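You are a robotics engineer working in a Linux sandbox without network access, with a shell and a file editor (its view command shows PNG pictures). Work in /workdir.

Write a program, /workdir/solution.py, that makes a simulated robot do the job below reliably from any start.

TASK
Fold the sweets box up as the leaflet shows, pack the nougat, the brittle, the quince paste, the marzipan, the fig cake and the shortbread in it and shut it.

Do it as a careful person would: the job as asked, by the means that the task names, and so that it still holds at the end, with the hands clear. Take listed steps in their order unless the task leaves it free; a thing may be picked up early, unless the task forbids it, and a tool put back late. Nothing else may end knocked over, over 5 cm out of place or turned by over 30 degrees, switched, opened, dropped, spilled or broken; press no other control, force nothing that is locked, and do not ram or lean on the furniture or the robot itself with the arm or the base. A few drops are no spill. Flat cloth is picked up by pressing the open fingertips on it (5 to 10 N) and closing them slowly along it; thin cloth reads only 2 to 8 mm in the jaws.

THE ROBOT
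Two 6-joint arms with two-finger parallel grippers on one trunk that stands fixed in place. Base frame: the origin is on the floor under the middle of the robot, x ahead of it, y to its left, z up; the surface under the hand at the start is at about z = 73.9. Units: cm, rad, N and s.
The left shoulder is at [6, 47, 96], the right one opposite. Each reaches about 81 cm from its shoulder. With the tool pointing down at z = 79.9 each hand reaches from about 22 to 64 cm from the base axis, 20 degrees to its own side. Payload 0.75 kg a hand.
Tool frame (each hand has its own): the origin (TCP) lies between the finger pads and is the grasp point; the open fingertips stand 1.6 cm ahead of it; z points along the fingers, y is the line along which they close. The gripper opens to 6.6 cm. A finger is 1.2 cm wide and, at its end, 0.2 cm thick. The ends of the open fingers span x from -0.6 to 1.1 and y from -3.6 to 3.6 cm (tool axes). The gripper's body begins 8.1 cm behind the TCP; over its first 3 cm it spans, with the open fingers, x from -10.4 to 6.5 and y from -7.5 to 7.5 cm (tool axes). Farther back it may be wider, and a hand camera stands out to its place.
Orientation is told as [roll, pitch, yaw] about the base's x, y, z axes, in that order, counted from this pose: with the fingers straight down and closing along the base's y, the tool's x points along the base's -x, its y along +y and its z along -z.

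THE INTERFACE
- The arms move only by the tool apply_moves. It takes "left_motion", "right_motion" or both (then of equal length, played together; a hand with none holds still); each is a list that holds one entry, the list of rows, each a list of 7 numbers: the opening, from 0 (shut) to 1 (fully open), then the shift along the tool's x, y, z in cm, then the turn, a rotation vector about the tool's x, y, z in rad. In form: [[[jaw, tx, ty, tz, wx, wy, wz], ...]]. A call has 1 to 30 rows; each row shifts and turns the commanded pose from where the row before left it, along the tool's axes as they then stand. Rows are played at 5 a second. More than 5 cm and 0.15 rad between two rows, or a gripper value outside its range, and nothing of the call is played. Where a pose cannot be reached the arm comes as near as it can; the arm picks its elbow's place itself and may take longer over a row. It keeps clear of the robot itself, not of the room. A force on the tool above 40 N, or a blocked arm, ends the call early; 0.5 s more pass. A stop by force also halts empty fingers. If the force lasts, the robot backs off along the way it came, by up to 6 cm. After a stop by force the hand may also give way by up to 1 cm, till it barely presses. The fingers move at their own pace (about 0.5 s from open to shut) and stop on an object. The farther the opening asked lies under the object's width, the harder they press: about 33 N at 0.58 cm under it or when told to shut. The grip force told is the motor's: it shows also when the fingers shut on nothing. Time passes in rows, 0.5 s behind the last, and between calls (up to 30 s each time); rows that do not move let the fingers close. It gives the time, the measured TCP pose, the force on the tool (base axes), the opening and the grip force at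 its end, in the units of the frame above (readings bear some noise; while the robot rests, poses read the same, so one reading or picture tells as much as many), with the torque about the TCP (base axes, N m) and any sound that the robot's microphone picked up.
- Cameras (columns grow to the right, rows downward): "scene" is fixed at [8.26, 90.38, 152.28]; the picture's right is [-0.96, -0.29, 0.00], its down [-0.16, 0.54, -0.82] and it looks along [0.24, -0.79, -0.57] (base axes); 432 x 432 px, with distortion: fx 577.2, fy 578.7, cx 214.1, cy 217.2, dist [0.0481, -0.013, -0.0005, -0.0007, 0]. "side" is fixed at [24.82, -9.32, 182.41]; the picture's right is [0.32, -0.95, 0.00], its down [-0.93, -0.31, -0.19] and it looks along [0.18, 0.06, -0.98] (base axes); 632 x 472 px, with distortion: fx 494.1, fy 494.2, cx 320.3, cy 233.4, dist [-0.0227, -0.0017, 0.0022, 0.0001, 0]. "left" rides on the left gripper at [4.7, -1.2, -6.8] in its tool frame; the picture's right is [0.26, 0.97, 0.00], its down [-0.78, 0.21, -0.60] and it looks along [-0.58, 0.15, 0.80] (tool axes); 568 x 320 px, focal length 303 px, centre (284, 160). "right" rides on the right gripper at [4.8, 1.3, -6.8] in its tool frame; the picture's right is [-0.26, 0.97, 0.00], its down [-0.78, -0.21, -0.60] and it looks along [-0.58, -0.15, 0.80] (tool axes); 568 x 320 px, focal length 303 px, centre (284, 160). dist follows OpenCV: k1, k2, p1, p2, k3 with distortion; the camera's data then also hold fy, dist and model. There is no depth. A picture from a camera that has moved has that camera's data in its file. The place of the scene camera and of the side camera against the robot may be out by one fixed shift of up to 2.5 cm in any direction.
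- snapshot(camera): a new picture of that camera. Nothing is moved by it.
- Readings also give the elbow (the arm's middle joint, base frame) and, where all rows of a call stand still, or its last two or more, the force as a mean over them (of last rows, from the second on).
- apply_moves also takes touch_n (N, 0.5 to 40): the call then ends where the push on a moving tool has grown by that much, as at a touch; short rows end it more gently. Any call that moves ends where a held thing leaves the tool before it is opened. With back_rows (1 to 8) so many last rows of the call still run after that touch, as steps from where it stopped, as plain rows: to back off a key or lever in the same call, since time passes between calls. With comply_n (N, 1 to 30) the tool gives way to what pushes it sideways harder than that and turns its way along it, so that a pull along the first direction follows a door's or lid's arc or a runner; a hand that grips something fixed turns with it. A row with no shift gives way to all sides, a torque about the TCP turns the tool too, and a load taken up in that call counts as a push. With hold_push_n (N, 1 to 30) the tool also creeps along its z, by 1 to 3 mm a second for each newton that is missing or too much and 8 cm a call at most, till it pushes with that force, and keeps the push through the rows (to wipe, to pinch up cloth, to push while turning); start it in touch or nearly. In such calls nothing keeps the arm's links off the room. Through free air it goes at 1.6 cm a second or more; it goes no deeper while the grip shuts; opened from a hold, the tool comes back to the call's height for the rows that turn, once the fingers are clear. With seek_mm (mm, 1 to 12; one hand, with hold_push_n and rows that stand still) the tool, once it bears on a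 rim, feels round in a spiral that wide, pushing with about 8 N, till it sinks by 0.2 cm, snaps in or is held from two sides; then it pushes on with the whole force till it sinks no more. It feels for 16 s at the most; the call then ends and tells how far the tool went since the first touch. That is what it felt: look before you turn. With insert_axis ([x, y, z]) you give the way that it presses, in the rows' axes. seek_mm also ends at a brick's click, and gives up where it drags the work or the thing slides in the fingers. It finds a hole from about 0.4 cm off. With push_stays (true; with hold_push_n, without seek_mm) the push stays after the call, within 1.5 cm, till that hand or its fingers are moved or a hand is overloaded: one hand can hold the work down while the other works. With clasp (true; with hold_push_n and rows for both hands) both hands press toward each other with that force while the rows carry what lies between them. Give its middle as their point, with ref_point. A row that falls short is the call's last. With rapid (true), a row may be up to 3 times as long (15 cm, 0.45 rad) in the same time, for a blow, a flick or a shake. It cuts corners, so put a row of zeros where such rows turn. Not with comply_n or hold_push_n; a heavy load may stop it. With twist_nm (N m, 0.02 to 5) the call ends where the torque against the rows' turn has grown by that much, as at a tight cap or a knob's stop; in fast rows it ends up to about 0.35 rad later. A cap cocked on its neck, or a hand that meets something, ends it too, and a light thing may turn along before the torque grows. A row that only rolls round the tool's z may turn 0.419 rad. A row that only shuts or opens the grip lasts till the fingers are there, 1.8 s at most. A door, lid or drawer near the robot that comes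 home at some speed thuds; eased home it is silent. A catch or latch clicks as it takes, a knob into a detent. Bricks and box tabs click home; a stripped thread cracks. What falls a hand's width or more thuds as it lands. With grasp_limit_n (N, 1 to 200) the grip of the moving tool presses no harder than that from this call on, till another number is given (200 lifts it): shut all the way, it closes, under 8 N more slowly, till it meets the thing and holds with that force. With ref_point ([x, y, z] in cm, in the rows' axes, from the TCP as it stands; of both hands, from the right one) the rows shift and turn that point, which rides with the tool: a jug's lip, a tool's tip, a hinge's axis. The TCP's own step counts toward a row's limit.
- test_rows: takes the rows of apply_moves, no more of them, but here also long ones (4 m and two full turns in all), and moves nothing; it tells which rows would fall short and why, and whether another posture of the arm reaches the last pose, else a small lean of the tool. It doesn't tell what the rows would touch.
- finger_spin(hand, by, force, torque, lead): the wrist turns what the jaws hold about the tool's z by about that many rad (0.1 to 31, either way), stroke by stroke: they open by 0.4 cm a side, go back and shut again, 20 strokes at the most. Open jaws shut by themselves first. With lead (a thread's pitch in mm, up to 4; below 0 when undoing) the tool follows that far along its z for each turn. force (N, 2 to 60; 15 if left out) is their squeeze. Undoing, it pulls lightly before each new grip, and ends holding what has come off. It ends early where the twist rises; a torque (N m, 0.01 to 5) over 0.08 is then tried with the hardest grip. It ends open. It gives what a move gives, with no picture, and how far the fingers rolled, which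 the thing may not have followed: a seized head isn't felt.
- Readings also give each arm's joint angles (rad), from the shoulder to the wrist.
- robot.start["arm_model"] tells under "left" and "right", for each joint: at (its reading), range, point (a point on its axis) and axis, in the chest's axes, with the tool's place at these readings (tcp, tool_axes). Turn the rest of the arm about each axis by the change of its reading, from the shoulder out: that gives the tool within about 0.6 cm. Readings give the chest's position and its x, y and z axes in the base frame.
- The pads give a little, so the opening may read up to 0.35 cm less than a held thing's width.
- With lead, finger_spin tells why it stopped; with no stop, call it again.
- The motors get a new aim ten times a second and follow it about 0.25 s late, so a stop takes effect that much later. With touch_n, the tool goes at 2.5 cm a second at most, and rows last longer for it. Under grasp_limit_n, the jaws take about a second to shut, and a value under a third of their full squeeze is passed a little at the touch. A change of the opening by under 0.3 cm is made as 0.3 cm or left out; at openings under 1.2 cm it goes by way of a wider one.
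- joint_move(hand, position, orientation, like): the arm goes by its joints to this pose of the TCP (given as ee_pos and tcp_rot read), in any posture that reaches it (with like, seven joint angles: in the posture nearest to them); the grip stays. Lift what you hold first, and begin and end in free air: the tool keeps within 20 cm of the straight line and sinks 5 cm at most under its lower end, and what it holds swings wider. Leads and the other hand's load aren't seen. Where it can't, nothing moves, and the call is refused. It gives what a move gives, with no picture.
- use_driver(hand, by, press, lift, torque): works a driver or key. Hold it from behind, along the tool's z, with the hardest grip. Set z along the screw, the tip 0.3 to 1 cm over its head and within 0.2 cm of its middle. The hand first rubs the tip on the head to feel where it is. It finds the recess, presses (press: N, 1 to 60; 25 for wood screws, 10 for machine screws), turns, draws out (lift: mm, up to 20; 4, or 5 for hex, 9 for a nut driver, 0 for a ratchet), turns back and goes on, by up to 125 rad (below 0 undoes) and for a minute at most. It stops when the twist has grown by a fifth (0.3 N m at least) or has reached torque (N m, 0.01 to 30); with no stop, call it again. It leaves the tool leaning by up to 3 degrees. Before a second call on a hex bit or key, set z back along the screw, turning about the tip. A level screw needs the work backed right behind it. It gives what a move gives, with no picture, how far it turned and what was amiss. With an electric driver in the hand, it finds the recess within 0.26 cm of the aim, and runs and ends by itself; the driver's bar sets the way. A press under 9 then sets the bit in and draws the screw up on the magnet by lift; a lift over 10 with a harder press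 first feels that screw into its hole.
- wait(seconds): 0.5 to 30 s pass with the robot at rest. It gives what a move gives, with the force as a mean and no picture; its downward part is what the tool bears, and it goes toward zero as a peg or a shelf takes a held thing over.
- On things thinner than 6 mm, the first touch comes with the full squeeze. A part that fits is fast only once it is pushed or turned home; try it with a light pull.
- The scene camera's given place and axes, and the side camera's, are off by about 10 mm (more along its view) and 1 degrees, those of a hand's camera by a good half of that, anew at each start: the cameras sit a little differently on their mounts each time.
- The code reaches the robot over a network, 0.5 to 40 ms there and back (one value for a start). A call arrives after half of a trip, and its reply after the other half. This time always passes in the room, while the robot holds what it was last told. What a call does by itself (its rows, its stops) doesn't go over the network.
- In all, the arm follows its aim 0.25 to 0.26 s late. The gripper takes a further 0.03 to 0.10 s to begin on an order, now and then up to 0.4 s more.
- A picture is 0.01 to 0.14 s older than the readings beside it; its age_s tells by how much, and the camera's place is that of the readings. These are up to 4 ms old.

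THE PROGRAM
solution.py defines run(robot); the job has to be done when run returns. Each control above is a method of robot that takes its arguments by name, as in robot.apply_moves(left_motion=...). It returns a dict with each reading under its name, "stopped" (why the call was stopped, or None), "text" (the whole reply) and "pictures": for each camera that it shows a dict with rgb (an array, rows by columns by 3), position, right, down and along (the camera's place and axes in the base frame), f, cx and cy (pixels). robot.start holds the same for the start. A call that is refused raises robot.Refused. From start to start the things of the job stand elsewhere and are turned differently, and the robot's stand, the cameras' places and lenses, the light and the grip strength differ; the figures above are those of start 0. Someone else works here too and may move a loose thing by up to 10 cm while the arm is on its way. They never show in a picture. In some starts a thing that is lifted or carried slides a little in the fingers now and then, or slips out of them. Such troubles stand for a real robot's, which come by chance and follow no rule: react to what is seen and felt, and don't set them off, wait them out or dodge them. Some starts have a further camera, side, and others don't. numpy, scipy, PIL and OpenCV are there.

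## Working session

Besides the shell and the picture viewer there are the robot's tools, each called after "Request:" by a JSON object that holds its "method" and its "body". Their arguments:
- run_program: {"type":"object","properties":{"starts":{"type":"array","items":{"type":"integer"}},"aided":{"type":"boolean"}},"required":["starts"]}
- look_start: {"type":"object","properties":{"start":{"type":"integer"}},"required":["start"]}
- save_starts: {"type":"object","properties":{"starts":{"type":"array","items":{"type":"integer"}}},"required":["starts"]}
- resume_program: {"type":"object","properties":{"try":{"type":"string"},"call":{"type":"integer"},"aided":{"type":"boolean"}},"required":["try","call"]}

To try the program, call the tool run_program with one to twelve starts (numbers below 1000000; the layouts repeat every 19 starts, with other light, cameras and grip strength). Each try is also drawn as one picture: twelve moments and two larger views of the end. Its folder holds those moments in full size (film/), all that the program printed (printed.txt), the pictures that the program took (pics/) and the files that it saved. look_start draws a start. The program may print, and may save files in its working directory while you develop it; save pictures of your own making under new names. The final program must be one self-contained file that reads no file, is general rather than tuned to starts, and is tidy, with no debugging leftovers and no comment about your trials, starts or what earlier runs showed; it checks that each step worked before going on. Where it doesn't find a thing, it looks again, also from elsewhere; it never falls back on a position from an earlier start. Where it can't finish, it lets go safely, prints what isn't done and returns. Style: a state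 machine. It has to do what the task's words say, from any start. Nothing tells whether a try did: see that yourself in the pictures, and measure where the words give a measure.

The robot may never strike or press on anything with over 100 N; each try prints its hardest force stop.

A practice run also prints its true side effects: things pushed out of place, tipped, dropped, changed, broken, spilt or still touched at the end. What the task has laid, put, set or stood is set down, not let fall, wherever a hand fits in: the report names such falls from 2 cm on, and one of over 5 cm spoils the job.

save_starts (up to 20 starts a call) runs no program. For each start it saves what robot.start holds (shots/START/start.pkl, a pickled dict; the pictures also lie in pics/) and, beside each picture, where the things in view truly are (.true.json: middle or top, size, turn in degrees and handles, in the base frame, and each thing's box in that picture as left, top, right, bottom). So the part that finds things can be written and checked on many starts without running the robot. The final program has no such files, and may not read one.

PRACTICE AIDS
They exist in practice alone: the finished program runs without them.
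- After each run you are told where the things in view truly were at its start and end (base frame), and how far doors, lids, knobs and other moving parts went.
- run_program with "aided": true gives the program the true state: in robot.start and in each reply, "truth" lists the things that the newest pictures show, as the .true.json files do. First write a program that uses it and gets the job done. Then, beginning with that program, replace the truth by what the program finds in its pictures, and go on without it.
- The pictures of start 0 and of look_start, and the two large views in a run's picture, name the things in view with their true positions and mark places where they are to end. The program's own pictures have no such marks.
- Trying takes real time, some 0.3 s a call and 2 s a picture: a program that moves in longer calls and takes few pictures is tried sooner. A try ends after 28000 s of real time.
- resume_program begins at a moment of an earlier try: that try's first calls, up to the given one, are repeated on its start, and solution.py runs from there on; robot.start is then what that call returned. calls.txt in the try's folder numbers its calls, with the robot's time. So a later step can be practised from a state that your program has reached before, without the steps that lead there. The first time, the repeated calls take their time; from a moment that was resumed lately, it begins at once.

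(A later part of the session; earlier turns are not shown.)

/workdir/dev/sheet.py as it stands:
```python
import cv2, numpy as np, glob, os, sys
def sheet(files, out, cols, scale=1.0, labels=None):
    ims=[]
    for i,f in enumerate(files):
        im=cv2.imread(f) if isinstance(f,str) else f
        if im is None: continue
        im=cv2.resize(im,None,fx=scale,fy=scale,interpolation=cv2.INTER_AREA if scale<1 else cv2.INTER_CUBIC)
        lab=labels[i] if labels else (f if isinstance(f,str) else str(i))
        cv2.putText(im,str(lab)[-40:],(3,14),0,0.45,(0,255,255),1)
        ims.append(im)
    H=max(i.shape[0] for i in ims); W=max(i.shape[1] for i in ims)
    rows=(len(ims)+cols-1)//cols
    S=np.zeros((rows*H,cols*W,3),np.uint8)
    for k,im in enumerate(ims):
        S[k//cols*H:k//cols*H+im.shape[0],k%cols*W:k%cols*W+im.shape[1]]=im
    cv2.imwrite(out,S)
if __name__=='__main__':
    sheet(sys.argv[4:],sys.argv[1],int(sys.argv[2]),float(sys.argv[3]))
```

```bash
cd /workdir; cat dev/lid.py; cat solution.py; cat dev/fake.py dev/off.py
```

```text
from job import *
def front(b,h,u=0,z=2.2,sg=None):
    """pose of a face grip on the front wall for box pose (c,B), tray tipped by a about the back hinge"""
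    def at(c,B,a=0,**k):
        Q=B@rv([rad(a),0,0]); return dict(p=c+B@[0,-10.15,.15]+Q@[u,20.0,z],R=frame(-Q[:,2],Q[:,1]*sg),**k)
    if sg is None:
        m=[]
        for sg in (1,-1): m.append(abs(h.posture(**at(b.c,b.B))[0][5]))
        sg=(1,-1)[int(np.argmin(m))]
    return at
def grab(b,h,at):
    w=at(b.c,b.B); h.hover(w,4,12); h.path([dict(p=w['p']+4.5*UP)]); h.trim(); h.path([dict(w,n=3),dict(jaw=0,n=3)],grasp_limit_n=200)
def slide(b,h,at,goal,yaw,up=.2):
    c0,y0=b.c.copy(),yawof(b.B); G=A([*goal,TZ]); p0=at(c0,b.B)['p']; p1=at(G,Rz(rad(yaw)))['p']; n=int(norm(p1-p0)/1.5+abs(yaw-y0)/4)+2; way=[]
    for t in np.arange(n+1)/n:
        B=Rz(rad(y0+t*(yaw-y0))); way.append(at(p0+t*(p1-p0)-at(O,B)['p']+up*UP,B))
    h.path(way+[at(G,Rz(rad(yaw)),n=2)]); b.c,b.B=G,Rz(rad(yaw))
def tip(b,goal,yaw,top=88,hold=3):
    h=b.R; at=front(b,h,z=1.4); grab(b,h,at); c,B=b.c.copy(),b.B.copy(); U=B[:,0]
    h.path([at(c,B,a,f=-5*min(1,a/50)*UP,m=U*.3*min(1,a/20)) for a in np.linspace(5,top,14)]+[dict(n=5*hold)]); b.snap('scene'); print('tipped',h.opening(),h.force().round(),b.state())
    h.path([at(c,B,a,f=O) for a in np.linspace(top-6,0,13)]); b.c,b.B=c,B; slide(b,h,at,goal,yaw); release(b,h,4,12); b.snap('right'); b.snap('scene'); print('tip',b.state())
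class Lid:
    def __init__(s,b,be,la=0):
        s.U,V=b.B[:,0],b.B[:,1]; d=lambda a:-V*cs(a)[0]+UP*cs(a)[1]; s.H=b.W(0,-10.15,.15)+4.9*d(be); s.e=d(be+la); s.n=d(be+la+90)
    def at(s,sd,a,r,t,tau=0,sg=1,**k):
        """sd=+-1 wing, 0 flap; r from its crease, t along it"""
        o,x,H=(sd*s.U,s.e,s.H+sd*9.7*s.U) if sd else (s.e,s.U,s.H+19.3*s.e)
        w=o*cs(a)[0]+s.n*cs(a)[1]; N=s.n*cs(a)[0]-o*cs(a)[1]
        return dict(p=H+t*x+r*w,R=frame(-w*cs(tau)[0]-x*cs(tau)[1],sg*N),**k)
    def axis(s,sd): return np.cross(sd*s.U if sd else s.e,s.n)
PART={-1:'right lid wing',1:'left lid wing',0:'lid flap'}
def lidnow(b): return b.truth.get('back wall',{}).get('now',0),b.truth.get('lid',{}).get('now',0)
def best(h,way):
    m=[h.margin(way(sg)) for sg in (1,-1)]; dbg('margins',m); return (1,-1)[int(np.argmax(m))]
def reach(h,w,jaw,d=7):
    back=lambda x,**k:dict(p=w['p']-x*w['R'][:,2],R=w['R'],**k)
    h.path([dict(jaw=jaw)]); h.jump(**back(d+1.5)); h.path([back(d-1.5)]); h.trim(); h.path([back(0,n=3),dict(jaw=0,n=4)],grasp_limit_n=200)
def leave(h,jaw=3,d=6):
    for i in range(3):
        if not h.path([dict(jaw=jaw,n=3),dict(p=h.p-d*h.R[:,2],f=O)])['stopped']: break
def lift_part(b,sd,tau,top,t,r=1.2,be=None):
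    h=b.R; L=Lid(b,*(be or lidnow(b))); out=[]; see=lambda g:out.append((g,h.opening(),b.ang(PART[sd])))
    way=lambda sg:[L.at(sd,a,r,t,tau,sg,m=L.axis(sd)*.4*min(1,a/60)) for a in np.linspace(0,top,12)]
    sg=best(h,way); reach(h,way(sg)[0],5); see('grip'); h.path(way(sg)[1:]+[dict(n=5)]); see('top')
    h.path([L.at(sd,a,r,t,tau,sg,f=O) for a in np.linspace(top-8,top*.55,6)]); leave(h); see('rest'); h.rise(24); print('lift',sd,*out,b.state())
def press_part(b,sd,a0,t,top=138,hold=6,r=3.0,be=None,end=25):
    h=b.R; be,la=be or lidnow(b); F=Lid(b,0); out=[]; see=lambda g:out.append((g,h.opening(),round(h.force()[2]),b.ang(PART[sd])))
    down=lambda sg:[Lid(b,be*(1-x),la*(1-x)).at(sd,a0+x*(90-a0),r,t,0,sg,f=-2*x*UP) for x in np.linspace(0,1,6)]
    over=lambda sg:[F.at(sd,a,r,t,0,sg,f=-(2+8*(a-90)/50)*UP,m=F.axis(sd)*.15) for a in np.linspace(97,top,6)]
    sg=best(h,lambda sg:down(sg)+over(sg)); reach(h,down(sg)[0],3.5,5); see('grip'); h.path(down(sg)[1:]+over(sg)); see('over'); R=h.R
    h.path([dict(F.at(sd,a,r,t),R=R,f=-P*UP) for a,P in ((146,12),(154,15),(162,18),(168,20),(168,20))]); see('press')
    b.last=b.r.wait(seconds=hold); see('held')
    h.path([dict(F.at(sd,148,r,t),R=R,f=-6*UP,n=2)]+[F.at(sd,a,r,t,0,sg,f=O) for a in np.linspace(top-7,93,6)]+[Lid(b,x).at(sd,93,r,t,0,sg) for x in np.linspace(0,end,4)]); leave(h,2.5,5); see('rest'); h.rise(20); print('press',sd,*out,b.state())
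def centre(G,yaw,u=0): return A(G)-(Rz(rad(yaw))@[u,9.85,0])[:2]
def sweep_at(b,psi,be=None,s=15,la0=10,**k):
    be=min(psi-la0,90) if be is None else be; L=Lid(b,be,psi-be); lam=np.interp(psi,[30,90,180],[78,72,20]); R=lean(b.B[:,1],lam,UP+b.B[:,1]*.01)
    return dict(p=L.H+s*L.e-.15*L.n,R=R if R[0,0]<0 else R@Rz(np.pi),**k)
def lstate(b,r=None):
    b.snap('scene'); b.snap('left'); t=b.truth
    print(*[f"{h.h[0]} {loc(b,h.pose()[0])} {h.force().round()}" for h in (b.L,b.R)],b.c[:2],*[''.join(w[0] for w in n.split())+f"={t[n]['now']:.0f}"+'?'*(b.when[n]<b.last['time_s']-.3) for n in ('back wall','lid','right lid wing','left lid wing','lid flap','wall top') if n in t],[s[:80] for s in sounds(r) if s] if r else '')
def raise_lid(b,top=110):
    h=b.R; be,la=lidnow(b); p0=be+la; w=sweep_at(b,p0-9,la0=la); V=b.B[:,1]; h.rise(22,jaw=0)
    h.jump(w['p']-9*V+14*UP,w['R']); h.path([dict(p=w['p']-9*V+1*UP),w])
    lstate(b,h.path([sweep_at(b,a,la0=la) for a in np.linspace(p0,top,14)]))
def press_part(b,sd,a0,t,top=140,hold=6,r=2.6,end=0):
    h=b.R; F=Lid(b,0); out=[]; see=lambda g:out.append((g,h.opening(),round(h.force()[2]),round(h.pose()[0][2]-TZ,2),b.ang(PART[sd])))
    over=lambda sg:[F.at(sd,a,r,t,0,sg,f=-max(0,2+4*(a-100)/40)*UP,m=F.axis(sd)*.25*(a-a0)/(top-a0)) for a in np.linspace(a0,top,11)]
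    sg=best(h,over); h.rise(11); reach(h,over(sg)[0],3.5,5); see('grip')
    if h.opening()<.1: raise Unreach('missed')
    h.path(over(sg)); see('over'); R=h.R
    h.path([dict(F.at(sd,a,r,t),R=R,f=-P*UP) for a,P in ((146,8),(154,10),(160,12),(163,12),(163,12))],grasp_limit_n=9); see("press"); P=12
    for i in range(2):
        if h.pose()[0][2]-TZ<.85 or h.force()[2]>24: break
        P+=6; h.path([dict(f=-P*UP,n=2)]); see('more')
    b.last=b.r.wait(seconds=hold); see('held')
    h.path([dict(F.at(sd,150,r,t),R=R,f=-6*UP,n=2)]+[F.at(sd,a,r,t,0,sg,f=O) for a in np.linspace(top-7,93,6)],grasp_limit_n=200); leave(h,2.5,5); b.snap('right'); h.rise(12); see('rest'); print('press',sd,*out)
def lid_up(b,a0,top=88):
    h=b.R; way=lambda sg:[Lid(b,x).at(0,a0-(a0-62)*x/top,2.4,0,0,sg) for x in np.linspace(0,top,13)]
    sg=best(h,way); h.rise(11); reach(h,way(sg)[0],3.5,5); o=h.opening(); h.path(way(sg)+[dict(n=10)]); lstate(b)
    h.path([Lid(b,x).at(0,a0,2.4,0,0,sg) for x in (60,45,32)]); leave(h,3,5); h.rise(26); lstate(b)
def click(b,u=-1):
    h=b.L; V=b.B[:,1]; K=Blade(h,-V,56,0); t=b.W(u,8.7,5.25)
    h.path([dict(p=h.p+[0,4,4],jaw=0)]); h.path([K.at(t+2*UP)]); h.trim(); h.path([K.at(t,n=3),K.at(t,-4*UP,n=2)])
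    for P in (19,26,30):
        r=h.path([K.at(t,-P*UP,n=3)]); lstate(b,r)
        if h.force()[2]>30: break
    h.path([K.at(t,n=3),K.at(t+2*UP+V),K.at(t+2*UP+4*V)])
def shut(b):
    L,R=b.L,b.R; V=b.B[:,1]; K=Blade(L,-V,45,0); L.path([K.at(b.W(0,12,3.8))]); L.trim(); L.path([K.at(b.W(0,10.3,3.8),n=3)]); p=110
    for psi in (125,140,155,165,172,180):
        lstate(b,R.path([sweep_at(b,a) for a in np.linspace(p,psi,4)[1:]])); p=psi
    for P in (6,14): lstate(b,R.path([dict(f=-P*UP,n=3)]))
    lstate(b,R.path([dict(f=O,n=2),dict(p=R.p+8*UP,n=6)])); L.path([dict(p=L.p+5*V+5*UP)]); b.last=b.r.wait(seconds=5); lstate(b,b.last)
def lidnow(b):
    t=b.truth['lid']; p=b.B.T@(A(t['pivot'])-b.c); return deg(np.arctan2(p[2]-.15,-10.15-p[1])),t['now']
def lstate(b,r=None,cams=('scene','side')):
    for c in cams: b.snap(c)
    t=b.truth
    print(*[f"{h.h[0]} {loc(b,h.pose()[0])} {h.force().round()}" for h in (b.L,b.R)],b.c[:2],round(yawof(b.B)),'be=%.0f'%lidnow(b)[0],*[''.join(w[0] for w in n.split())+f"={t[n]['now']:.0f}"+'?'*(b.when[n]<b.last['time_s']-.3) for n in ('lid','right lid wing','left lid wing','lid flap','wall top','right back ear','left back ear') if n in t],[s[:80] for s in sounds(r) if s] if r else '')
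def vblock(b,u=0):
    c,B=b.c.copy(),b.B.copy(); V=B[:,1]
    def at(v,z,lam,o=0,f=0,**k):
        K=Blade(b.R,V,lam,o); R=K.R if K.R[:,1]@K.n*sg>0 else K.R@Rz(np.pi)
        return dict(K.at(c+B@[u,v,z],f*V),R=R,jaw=o,ramp=1,**k)
    K=Blade(b.R,V,66,0); sg=np.sign(K.R[:,1]@K.n); return at
def lidnow(b):
    n=max((n for n in ('lid','lid flap') if n in b.truth),key=lambda n:b.when[n]); t=b.truth[n]; p=b.B.T@(A(t['pivot'])-b.c); v,z=-10.15-p[1],p[2]-.15
    if n=='lid': return deg(np.arctan2(z,v)),t['now']
    la=np.arccos(np.clip((v*v+z*z-4.9**2-19.3**2)/(2*4.9*19.3),-1,1)); return deg(np.arctan2(z,v)-np.arctan2(19.3*np.sin(la),4.9+19.3*np.cos(la))),deg(la)
def lstate(b,r=None,cams=('scene','side')):
    for c in cams: b.snap(c)
    t=b.truth
    print(*[f"{h.h[0]} {loc(b,h.pose()[0])} {h.force().round()}" for h in (b.L,b.R)],b.c[:2],round(yawof(b.B)),'be=%.0f la=%.0f'%lidnow(b),*[''.join(w[0] for w in n.split())+f"={t[n]['now']:.0f}"+'?'*(b.when[n]<b.last['time_s']-.3) for n in ('right lid wing','left lid wing','lid flap','wall top','right back ear','left back ear') if n in t],[s[:80] for s in sounds(r) if s] if r else '')
def azim(h,p): return unit((A(p)-h.arm.pt[1])*[1,1,0])
def click(b,u=-1):
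    h=b.L; V=b.B[:,1]; t=b.W(u,8.7,5.25); K=Blade(h,azim(h,t),56,0)
    h.path([dict(p=h.p+[0,4,4],jaw=0)]); h.jump(**K.at(t+4*UP+2*V)); h.path([K.at(t+2*UP)]); h.trim(); h.path([K.at(t,n=3),K.at(t,-4*UP,n=2)])
    for P in (19,26,30):
        r=h.path([K.at(t,-P*UP,n=3)]); lstate(b,r)
        if h.force()[2]>31: break
    h.path([K.at(t,n=3),K.at(t+2*UP+V)])
def tip(b,goal,yaw,top=80,hold=3):
    h=b.R; c,B=b.c.copy(),b.B.copy()
    def at(c,B,a=0,**k):
        Q=B@rv([rad(a),0,0]); T=B@rv([rad(a*.8),0,0]); return dict(p=c+B@[0,-10.15,.15]+Q@[-10.05,15,2.4],R=frame(-T[:,2],T[:,0]*sg),**k)
    m=[]
    for sg in (1,-1): m.append(h.margin([at(c,B,a) for a in (0,top/2,top)]))
    sg=(1,-1)[int(np.argmax(m))]; dbg(m); grab(b,h,at)
    h.path([at(c,B,a,f=-4*min(1,a/50)*UP) for a in np.linspace(5,top,12)]+[dict(n=5*hold)]); b.snap('scene'); print('tipped',h.opening(),h.force().round(),b.state())
    h.path([at(c,B,a,f=O) for a in np.linspace(top-6,0,11)]); b.c,b.B=c,B; slide(b,h,at,goal,yaw); release(b,h,4,12); b.snap('right'); b.snap('scene'); print('tip',b.state())
def shut(b):
    L,R=b.L,b.R; c0=b.c.copy(); V=b.B[:,1]
    t=b.W(0,9.0,5.1); K=Blade(L,azim(L,t),38,0); L.path([K.at(t+2.5*UP,jaw=0)]); L.trim(); L.path([K.at(t,n=3),K.at(t,-4*UP,n=2),K.at(t,-11*UP,n=2)]); lstate(b)
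    at=vblock(b); be,la=lidnow(b); e=Lid(b,be,la); t=loc(b,e.H+16.5*e.e-1.5*e.n); R.rise(22,jaw=0)
    R.jump(**at(t[1]-10,t[2]+9,66)); R.path([at(t[1]-10,t[2],66),at(t[1],t[2],66)]); R.trim()
    def step(way):
        lstate(b,R.path(way))
        if norm(b.c-c0)>3: raise Unreach('box moved')
        if R.force()[2]>18: raise Unreach('jam')
    step([at(-24,13,66),at(-18,13,66),at(-15.5,9,66,n=3),at(-14.5,4.3,66,n=4),at(-10.4,4.2,66,f=2,n=6)]); step([at(-10.4,4.2,66,6.6,f=2,n=5),at(-10.4,4.2,30,6.6,f=2,n=8)])
    for lam in (21,16,13): step([at(-10.5,4.2,lam,6.6,f=1,n=4)])
    L.path([dict(f=O,n=2),dict(p=L.p+2*UP+2*V,n=2)]); lstate(b); step([at(-10.4,4.2,8,6.6,f=2,n=4)])
    t=b.W(0,7.5,5.3); K=Blade(L,azim(L,t),38,0); L.path([K.at(t+3*UP)]); L.trim(); lstate(b,L.path([K.at(t,n=3),K.at(t,-4*UP,n=2)]))
    for P in (10,18): lstate(b,L.path([K.at(t,-P*UP,n=3)]))
    R.path([dict(p=R.p-2*V+3*UP,f=O,n=3),dict(p=R.p-2*V+12*UP)]); lstate(b); L.path([K.at(t,n=2),K.at(t+2*UP,n=4),K.at(t+8*UP+6*V)]); b.last=b.r.wait(seconds=5); lstate(b,b.last)
def press_part(b,sd,a0,t,top=139,hold=6,r=2.8,be=None):
    h=b.R; F=Lid(b,0); out=[]; see=lambda g:out.append((g,h.opening(),round(h.force()[2]),round(h.pose()[0][2]-TZ,2),b.ang(PART[sd]))); a1=79
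    down=lambda sg:[Lid(b,be[0]*(1-x),be[1]*(1-x)).at(sd,a0+min(1,1.3*x)*(a1-a0),r,t,0,sg) for x in np.linspace(0,1,9)] if be else []
    over=lambda sg:[F.at(sd,a,r,t,0,sg,f=-max(0,2+4*(a-100)/40)*UP,m=F.axis(sd)*.25*(a-a1)/(top-a1)) for a in np.linspace(a1,top,11)]
    sg=best(h,lambda sg:down(sg)+over(sg)); way=down(sg)+over(sg); h.rise(11); reach(h,way[0],5 if be else 3.5,5); see('grip')
    if h.opening()<.1: raise Unreach('missed')
    h.path(way); see('over'); R=h.R
    h.path([dict(F.at(sd,a,r,t),R=R,f=-P*UP) for a,P in ((146,8),(154,10),(160,12),(163,12),(163,12))],grasp_limit_n=9); see("press"); P=12
    for i in range(2):
        if h.pose()[0][2]-TZ<.85 or h.force()[2]>24: break
        P+=6; h.path([dict(f=-P*UP,n=2)]); see('more')
    b.last=b.r.wait(seconds=hold); see('held')
    h.path([dict(F.at(sd,150,r,t),R=R,f=-6*UP,n=2)]+[F.at(sd,a,r,t,0,sg,f=O) for a in np.linspace(top-7,93,6)],grasp_limit_n=200); leave(h,2.5,5); b.snap('right'); h.rise(12); see('rest'); print('press',sd,*out,b.state())
def lid_up(b,a0,top=88):
    h=b.R; way=lambda sg:[Lid(b,x*.8,x*.2).at(0,a0-(a0-62)*x/top,2.4,0,0,sg) for x in np.linspace(0,top,13)]
    sg=best(h,way); h.rise(11); reach(h,way(sg)[0],3.5,5); o=h.opening(); h.path(way(sg)+[dict(n=10)]); lstate(b)
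    h.path([Lid(b,x*.6,x*.4).at(0,a0,2.4,0,0,sg) for x in (60,45,32)]); leave(h,3,5); h.rise(26); lstate(b)
def tip(b,goal,yaw,top=84,hold=3):
    h=b.R; at=front(b,h,z=1.4); grab(b,h,at); c,B=b.c.copy(),b.B.copy(); U=B[:,0]
    def w(a):
        x=at(c,B,a*.9,m=U*.17*min(1,a/20),f=O); return dict(x,p=x['p']+.6*UP,R=at(c,B,a)['R'])
    h.path([w(a) for a in np.linspace(5,top,13)]+[dict(n=5*hold)]); b.snap('scene'); print('tipped',h.opening(),h.force().round(),b.state())
    h.path([dict(w(a),m=O) for a in np.linspace(top-7,0,12)]); b.c,b.B=c,B; slide(b,h,at,goal,yaw); release(b,h,4,12); b.snap('right'); b.snap('scene'); print('tip',b.state())
_lidnow=lidnow
def lidnow(b): return _lidnow(b) if 'lid' in b.truth or 'lid flap' in b.truth else (21,9)
def shut(b):
    L,R=b.L,b.R; c0=b.c.copy(); V=b.B[:,1]
    t=b.W(0,10.5,3.6); K=Blade(L,azim(L,t),38,0); L.path([dict(f=O),K.at(t+4*UP+2*V,jaw=0),K.at(t+1.5*V)]); L.trim(); L.path([K.at(t,n=3)]); lstate(b)
    at=vblock(b); be,la=lidnow(b); e=Lid(b,be,la); t=loc(b,e.H+16.5*e.e-1.5*e.n); R.rise(22,jaw=0)
    R.jump(**at(t[1]-10,t[2]+9,66)); R.path([at(t[1]-10,t[2],66),at(t[1],t[2],66)]); R.trim()
    def step(way):
        lstate(b,R.path(way))
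        if norm(b.c-c0)>3: raise Unreach('box moved')
        if R.force()[2]>18: raise Unreach('jam')
    step([at(-24,13,66),at(-18,13,66),at(-15.5,9,66,n=3),at(-14.5,4.3,66,n=4),at(-10.4,4.2,66,f=2,n=6)]); step([at(-10.4,4.2,66,6.6,f=2,n=5),at(-10.4,4.2,26,6.6,f=2,n=8)])
    step([at(-10.7,4.2,24,6.6,f=0,n=3)])
    t=b.W(0,9.0,5.1); L.path([K.at(t+3*V-UP),K.at(t+2*V+1.5*UP),K.at(t+1.5*UP),K.at(t,n=3),K.at(t,-4*UP,n=2)]); lstate(b)
    for lam in (19,15): step([at(-10.6,4.2,lam,6.6,f=0,n=4)])
    L.path([dict(f=O,n=2),dict(p=L.p+2*UP+2*V,n=2)]); lstate(b); step([at(-10.4,4.2,8,6.6,f=0,n=4)])
    t=b.W(0,7.5,5.3); K=Blade(L,azim(L,t),38,0); L.path([K.at(t+3*UP)]); L.trim(); lstate(b,L.path([K.at(t,n=3),K.at(t,-4*UP,n=2)]))
    for P in (10,18): lstate(b,L.path([K.at(t,-P*UP,n=3)]))
    R.path([dict(p=R.p-2*V+3*UP,f=O,n=3),dict(p=R.p-2*V+12*UP)]); lstate(b); L.path([K.at(t,n=2),K.at(t+2*UP,n=4),K.at(t+8*UP+6*V)]); b.last=b.r.wait(seconds=5); lstate(b,b.last)
def shut(b):
    L,R=b.L,b.R; c0=b.c.copy(); V=b.B[:,1]
    t=b.W(0,10.5,1.0); K=Blade(L,azim(L,t),50,0); L.path([dict(f=O),K.at(t+6*UP+3*V,jaw=0),K.at(t+1.5*V+UP)]); L.trim(); L.path([K.at(t,n=3)]); lstate(b)
    at=vblock(b); be,la=lidnow(b); e=Lid(b,be,la); t=loc(b,e.H+16.5*e.e-1.5*e.n); R.rise(22,jaw=0)
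    R.jump(**at(t[1]-10,t[2]+9,64)); R.path([at(t[1]-10,t[2],64),at(t[1],t[2],64)]); R.trim()
    def step(r):
        lstate(b,r)
        if norm(b.c-c0)>3: raise Unreach('box moved')
        if R.force()[2]>18: raise Unreach('jam')
    step(R.path([at(-24,13,64),at(-19.5,13,64),at(-18,7,62,n=3),at(-15.5,2,60,n=4),at(-14,1.6,60,n=2)]))
    step(R.path([at(-10.4-4.1*cs(a)[0],.1+4.1*cs(a)[1],60,f=2) for a in np.linspace(30,90,7)]+[{}])); step(R.path([at(-10.4,4.2,60,6.6,f=2,n=5),at(-10.4,4.2,26,6.6,f=2,n=8)]))
    step(R.path([at(-10.6,4.2,21,6.6,f=0,n=3)])); la=lidnow(b)[1]
    def tuck(la,d=0,r=2.0): return K.at(b.W(0,-10.15+19.3*cs(la)[1]+d,max(5.7,5.05+19.3*cs(la)[0]-r)))
    w=tuck(la,3.5); L.path([K.at(b.W(0,13,2)),w]); L.trim(); step(L.path([dict(tuck(la,-.1),n=5)]))
    for l,lam in ((la+(82-la)/2,21-(82-la)/2),(82,21-(82-la))): step(b.both([dict(tuck(l,0),n=4)],[at(-10.6,4.2,lam,6.6,n=4)]))
    step(L.path([K.at(b.W(0,12,8),n=3)])); step(R.path([at(-10.4,4.2,8,6.6,f=0,n=4)]))
    t=b.W(0,7.5,5.3); K=Blade(L,azim(L,t),38,0); L.path([K.at(t+3*UP)]); L.trim(); lstate(b,L.path([K.at(t,n=3),K.at(t,-4*UP,n=2)]))
    for P in (10,18): lstate(b,L.path([K.at(t,-P*UP,n=3)]))
    R.path([dict(p=R.p-2*V+3*UP,f=O,n=3),dict(p=R.p-2*V+12*UP)]); lstate(b); L.path([K.at(t,n=2),K.at(t+2*UP,n=4),K.at(t+8*UP+6*V)]); b.last=b.r.wait(seconds=5); lstate(b,b.last)
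def shut(b):
    L,R=b.L,b.R; c0=b.c.copy(); V=b.B[:,1]
    t=b.W(0,8.8,5.25); K=Blade(L,azim(L,t),56,0); L.path([dict(f=O),K.at(t+2.5*UP,jaw=0)]); L.trim(); L.path([K.at(t,n=3),K.at(t,-4*UP,n=2),K.at(t,-13*UP,n=2)]); lstate(b)
    at=vblock(b); be,la=lidnow(b); e=Lid(b,be,la); t=loc(b,e.H+16.5*e.e-1.5*e.n); R.rise(22,jaw=0)
    R.jump(**at(t[1]-10,t[2]+9,66)); R.path([at(t[1]-10,t[2],66),at(t[1],t[2],66)]); R.trim()
    def step(r):
        lstate(b,r)
        if norm(b.c-c0)>3: raise Unreach('box moved')
        if R.force()[2]>18 or R.force()@V<-15: raise Unreach('jam')
    step(R.path([at(-24,13,66),at(-18,13,66),at(-15.5,9,66,n=3),at(-14.5,4.3,66,n=4)])); step(R.path([at(-10.4,4.2,66,f=2,n=6)]))
    step(R.path([at(-10.4,4.2,66,6.6,f=2,n=5),at(-10.4,4.2,28,6.6,f=2,n=8)])); L.path([dict(f=O,n=2),K.at(b.W(0,10,7)),K.at(b.W(0,14,8))])
    step(R.path([at(-10.6,4.2,21,6.6,f=0,n=3)])); la=lidnow(b)[1]
    def tuck(la,d=0,r=2.0): return K.at(b.W(0,-10.15+19.3*cs(la)[1]+d,max(5.7,5.05+19.3*cs(la)[0]-r)))
    L.path([tuck(la,3.5)]); L.trim(); step(L.path([dict(tuck(la,0),n=5)]))
    for l,lam in ((la+(82-la)/2,21-(82-la)/2),(82,21-(82-la))): step(b.both([dict(tuck(l,-.1),n=4)],[at(-10.6,4.2,lam,6.6,n=4)]))
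    step(L.path([K.at(b.W(0,12,8),n=3)])); step(R.path([at(-10.4,4.2,8,6.6,f=0,n=4)]))
    t=b.W(0,7.5,5.3); K=Blade(L,azim(L,t),38,0); L.path([K.at(t+3*UP)]); L.trim(); lstate(b,L.path([K.at(t,n=3),K.at(t,-4*UP,n=2)]))
    for P in (10,18): lstate(b,L.path([K.at(t,-P*UP,n=3)]))
    R.path([dict(p=R.p-2*V+3*UP,f=O,n=3),dict(p=R.p-2*V+12*UP)]); lstate(b); L.path([K.at(t,n=2),K.at(t+2*UP,n=4),K.at(t+8*UP+6*V)]); b.last=b.r.wait(seconds=5); lstate(b,b.last)
def turn_ear(b,sd,fb,a0,e0=0,r=3.6,d=4.4,top=166,hold=4):
    h=b.R; E=Ear(b,sd,fb); out=[]
    turn=lambda:[E.at(a0,e,r,d,0) for e in np.linspace(e0,top,9)]
    E.choose(h,turn); h.rise(16,jaw=3.5); h.jump(**E.at(a0,e0,12,d,0)); h.path([E.at(a0,e0,7,d,0)]); h.trim(); h.path([E.at(a0,e0,r,d,0,n=3),dict(jaw=0,n=3)],grasp_limit_n=200); out.append((h.opening(),b.ang(E.name)))
    h.path(turn()+[dict(n=5*hold)]); out.append((h.opening(),b.ang(E.name),b.ang(E.side)))
    h.path([E.at(a0,e,r,d,0) for e in np.linspace(top-10,92,4)]); release(b,h,2.5); b.snap('right'); print('turn',*out,b.state())
SW={'nougat':(9,3.8,-5.3,1.8),'brittle':(8.5,3,0,2),'quince paste':(6,4.2,5.2,2.8),'marzipan':(6.2,3.6,0,4.3),'fig cake':(5.2,4.4,5.2,4),'shortbread':(5,4,-5.2,4.2)}
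def pack(b,n):
    h=b.L; l,w,u,v=SW[n]; t=b.truth[n]; c=A([*t['centre'][:2],TZ+.65]); V=b.B[:,1]; slot=b.W(u,v,.7); side=lambda d:np.cross(UP,d)
    for la in range(12,46,3):
        RP=lean(-V,la,side(-V))
        if h.margin([dict(p=slot+z*UP,R=RP) for z in (0,7)])>.03: break
    opts=[]
    for k in ((0,90,180,270) if l<5.5 else (0,180)):
        for mis in (0,-12,12):
            d=Rz(rad(t['yaw']+k+mis))[:,0]
            if d@azim(h,c)<0: continue
            for lb in range(0,46,5): opts.append((abs(lb-la)+1.5*abs(mis)+4*(k%180>0),lean(d,lb,side(d)),(w,l)[k%180>0],lb,mis))
    for _,R,g,lb,mis in sorted(opts,key=lambda o:o[0]):
        if h.margin([dict(p=c+z*UP,R=R) for z in (0,8)])>.03: break
    h.rise(9,jaw=min(6.6,g+2.2)); h.jump(c+8*UP,R); h.path([dict(p=c+3.2*UP)]); h.trim(); h.path([dict(p=c,n=3)]); h.path([dict(jaw=0,n=6)],grasp_limit_n=5); f0=h.force()[2]
    h.path([dict(p=c+3.5*UP,n=3),dict(n=3)]); b.snap('left'); o=[la,lb,mis,h.opening(),b.last['left_finger_force'],b.truth[n]['tilt']]
    h.path([dict(p=b.W(u,15,8),R=RP),dict(p=slot+7*UP),dict(p=slot+3*UP)]); h.trim(); b.snap('left'); o+=[h.opening(),b.truth[n]['tilt']]
    h.path([dict(p=slot,n=4),{}]); o+=[h.force().round()]; h.path([dict(jaw=h.opening()+.8,n=3),dict(p=slot+8*UP)],grasp_limit_n=200); b.snap('left')
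    print(n,*o,loc(b,A(b.truth[n]['centre'])),round(b.truth[n]['yaw']-yawof(b.B)-90)%180,b.c[:2])
def rake(b):
    h=b.R; V=b.B[:,1]; R=lean(V,8,b.B[:,0]); R=max((R,R@Rz(np.pi)),key=lambda R:-abs(h.posture(b.W(0,0,1),R)[0][5])); b.L.path([dict(p=b.W(0,20,12))]); h.rise(22,jaw=1.4); h.jump(b.W(0,6,20),R)
    for n in list(SW)[:3]:
        l,w,u,v=SW[n]; h.path([dict(p=b.W(u,v+l/2+1.4,6.5)),dict(p=b.W(u,v+l/2+1.4,3.5))]); h.trim(); h.path([dict(p=b.W(u,v+l/2+1.4,.9),n=2),dict(p=b.W(u,.6,.9),n=6),{},dict(p=b.W(u,1.6,1.2)),dict(p=b.W(u,2,6.5))])
    h.path([dict(p=b.W(0,0,20)),dict(p=b.W(0,-20,24))]); b.snap('side'); print('rake',*[(loc(b,A(b.truth[n]['centre'])),round(b.truth[n]['yaw']-yawof(b.B)-90)%180) for n in list(SW)[:3]],b.c[:2])
def shut(b):
    L,R=b.L,b.R; c0=b.c.copy(); V=b.B[:,1]
    t=b.W(0,8.8,5.25); K=Blade(L,azim(L,t),56,0); L.path([dict(f=O,jaw=0)]); L.jump(**K.at(t+5*UP+2*V)); L.path([K.at(t+2*UP)]); L.trim(); L.path([K.at(t,n=3),K.at(t,-4*UP,n=2),K.at(t,-13*UP,n=2)]); lstate(b)
    at=vblock(b); be,la=lidnow(b); e=Lid(b,be,la); t=loc(b,e.H+16.5*e.e-1.5*e.n); R.rise(22,jaw=0)
    R.jump(**at(t[1]-10,t[2]+9,66)); R.path([at(t[1]-10,t[2],66),at(t[1],t[2],66)]); R.trim()
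    def step(r):
        lstate(b,r)
        if norm(b.c-c0)>3: raise Unreach('box moved')
        if R.force()[2]>18 or R.force()@V<-15: raise Unreach('jam')
    step(R.path([at(-24,13,66),at(-18,13,66),at(-15.5,9,66,n=3),at(-14.5,4.3,66,n=4),at(-10.4,4.2,66,f=2,n=6)]))
    step(R.path([at(-10.4,4.2,66,6.6,f=2,n=5),at(-10.6,4.2,25,6.6,f=0,n=8)])); L.path([dict(f=O,n=2),K.at(b.W(0,10.5,5.8)),K.at(b.W(0,14,7))])
    step(R.path([at(-10.6,4.2,21,6.6,f=0,n=3)])); la=lidnow(b)[1]
    def tuck(la,d=0,r=2.0): return K.at(b.W(0,-10.15+19.3*cs(la)[1]+d,max(5.7,5.05+19.3*cs(la)[0]-r)))
    L.path([tuck(la,3.5)]); L.trim(); step(L.path([dict(tuck(la,0),n=5)]))
    for l,lam in ((la+(82-la)/2,21-(82-la)/2),(82,21-(82-la))): step(b.both([dict(tuck(l,-.1),n=4)],[at(-10.6,4.2,lam,6.6,n=4)]))
    step(L.path([K.at(b.W(0,12,8),n=3)])); step(R.path([at(-10.4,4.2,8,6.6,f=0,n=4)]))
    t=b.W(0,7.5,5.3); K=Blade(L,azim(L,t),38,0); L.path([K.at(t+3*UP)]); L.trim(); lstate(b,L.path([K.at(t,n=3),K.at(t,-4*UP,n=2)]))
    for P in (10,18): lstate(b,L.path([K.at(t,-P*UP,n=3)]))
    R.path([dict(p=R.p-2*V+3*UP,f=O,n=3),dict(p=R.p-2*V+12*UP)]); lstate(b); L.path([K.at(t,n=2),K.at(t+2*UP,n=4),K.at(t+8*UP+6*V)]); b.last=b.r.wait(seconds=5); lstate(b,b.last)
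SW={'nougat':(9,3.8,-4.9,-3.8),'brittle':(8.5,3,-.15,-3.8),'quince paste':(6,4.2,4.8,-2.9),'marzipan':(6.2,3.6,0,4.4),'fig cake':(5.2,4.4,5.2,4.2),'shortbread':(5,4,-5.2,4.4)}
import sys,time; sys.path.insert(0,'/workdir/dev')
from lid import *
import lid
def run(robot):
    b=Bot(robot,17); L=b.L; R=b.R; L.jaw=0; R.jaw=0
    try:
        L.path([dict(p=L.p+[0,2,2])]); R.path([dict(p=R.p+[2,-3,12]),dict(p=R.p+[4,-14,17])]); lstate(b); lid.lidnow=lambda b,f=lidnow:f(b) if 'lid' in b.truth or R.jaw>3 else (6,21)
        t=b.W(0,8.8,5.25); K=Blade(L,azim(L,t),56,0); L.path([dict(f=O),K.at(t+2.5*UP,jaw=0)]); L.trim(); L.path([K.at(t,n=3),K.at(t,-4*UP,n=2),K.at(t,-13*UP,n=2)])
        turn_ear(b,1,-1,89,78); turn_ear(b,-1,-1,89,82); L.path([dict(f=O,n=2),dict(p=L.p+4*UP)]); R.rise(24); R.path([dict(p=b.W(0,-20,24))]); b.snap('side'); b.snap('scene')
        for n in SW:
            pack(b,n)
        shut(b)
    except (Unreach,robot.Refused) as e: print('FAIL',e)
    finally: b.snap('scene'); b.snap('right'); print(b.state()); b.save()
"""Kinematic stand-in for the robot: catches python errors and unreachable poses before a real run.
usage: python3 dev/fake.py RUN  (starts from the last snapshot of that run)"""
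import sys,pickle,os; sys.path.insert(0,'/workdir/dev')
from m import *
class Fake:
    class Refused(Exception): pass
    def __init__(s,run,k=-1):
        L=pickle.load(open(f'/workdir/runs/{run}/log.pkl','rb')); s.r=dict(L['snaps'][k]['read']); s.T={}
        for x in L['snaps'][:k]+[L['snaps'][k]]: s.T.update(x['truth'])
        s.pic=L['snaps'][k]['pic']; s.arm={h:Arm(L['model'][h]) for h in('left','right')}; s.q={h:A(s.r[h+'_joint angles'])[IDX] for h in s.arm}; s.start=s.out(); s.worst={}
    def out(s):
        for h,a in s.arm.items():
            p,R,_=a.fk(s.q[h]); s.r[h+'_ee_pos']=list(p); s.r[h+'_tcp_rot']=list(Rot.from_matrix(R@R0).as_euler('xyz')); s.r[h+'_joint angles']=list(np.insert(s.q[h],2,0))
        return dict(s.r,stopped=None,text='',pictures={c:s.pic for c in('left','right','scene','side')},truth=list(s.T.values()))
    def apply_moves(s,left_motion=None,right_motion=None,**k):
        for h,mo in(('left',left_motion),('right',right_motion)):
            if not mo: continue
            assert 1<=len(mo[0])<=30; p,R,_=s.arm[h].fk(s.q[h])
            for r in mo[0]: p=p+R@r[1:4]; R=R@rv(r[4:]); s.q[h],e=s.arm[h].ik(p,R,s.q[h]); s.r[h+'_opening']=round(max(.19,r[0]*6.6),2)
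        s.r['time_s']+=.5+.2*len((left_motion or right_motion)[0]); return s.out()
    def joint_move(s,hand,position,orientation,like):
        s.q[hand]=A(like)[IDX]; s.r['time_s']+=3; return s.out()
    def wait(s,seconds): s.r['time_s']+=seconds; return s.out()
    def snapshot(s,camera): return s.out()
if __name__=='__main__':
    import runpy; os.makedirs('/tmp/fake',exist_ok=True); os.chdir('/tmp/fake'); open('dbg.txt','w')
    Hand.trim=lambda s,*a,**k:None
    f=Fake(sys.argv[1],int(sys.argv[2]) if sys.argv[2:] else -1); t=f.r['time_s']; runpy.run_path('/workdir/solution.py')['run'](f); print('sim s',f.r['time_s']-t)
"""offline helpers: rebuild cameras/views from logs"""
import sys,pickle,time,cv2,numpy as np; sys.path.insert(0,'/workdir/dev')
from final import *
from sheet import sheet
np.set_printoptions(precision=2,suppress=True,linewidth=200,legacy='1.25')
class Replay:
    class Refused(Exception): pass
    def __init__(s,start): s.start=start; s.cur=start
    def snapshot(s,camera): return dict(s.cur,stopped=None,text='')
    def set(s,snap): s.cur=dict(snap['read'],pictures={snap['cam']:snap['pic']})
def rig_of(n):
    r=Replay(pickle.load(open(f'/workdir/shots/{n}/start.pkl','rb'))); rig=Rig(r); return r,rig,{h.name:Camera(h) for h in (rig.left,rig.right)}
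def draw(fit,card=False):
    v=fit.view; im=np.clip(v.colour[:,:,::-1],0,255).astype(np.uint8).copy()
    if card: im=cv2.cvtColor((127+127*v.cardness).astype(np.uint8),cv2.COLOR_GRAY2BGR)
    sh,n=fit.silhouette(); P=fit.outline(fit.x[None])[0]; o,f=fit.edges(P,n,3)
    for p,s,g in zip(P,sh,f&(abs(o)<2)):
        if abs(p).max()<2000: cv2.circle(im,tuple(p.round().astype(int)),1 if s else 0,(0,255,0) if s and g else (0,0,255) if s else (255,128,0),-1)
    return im
```

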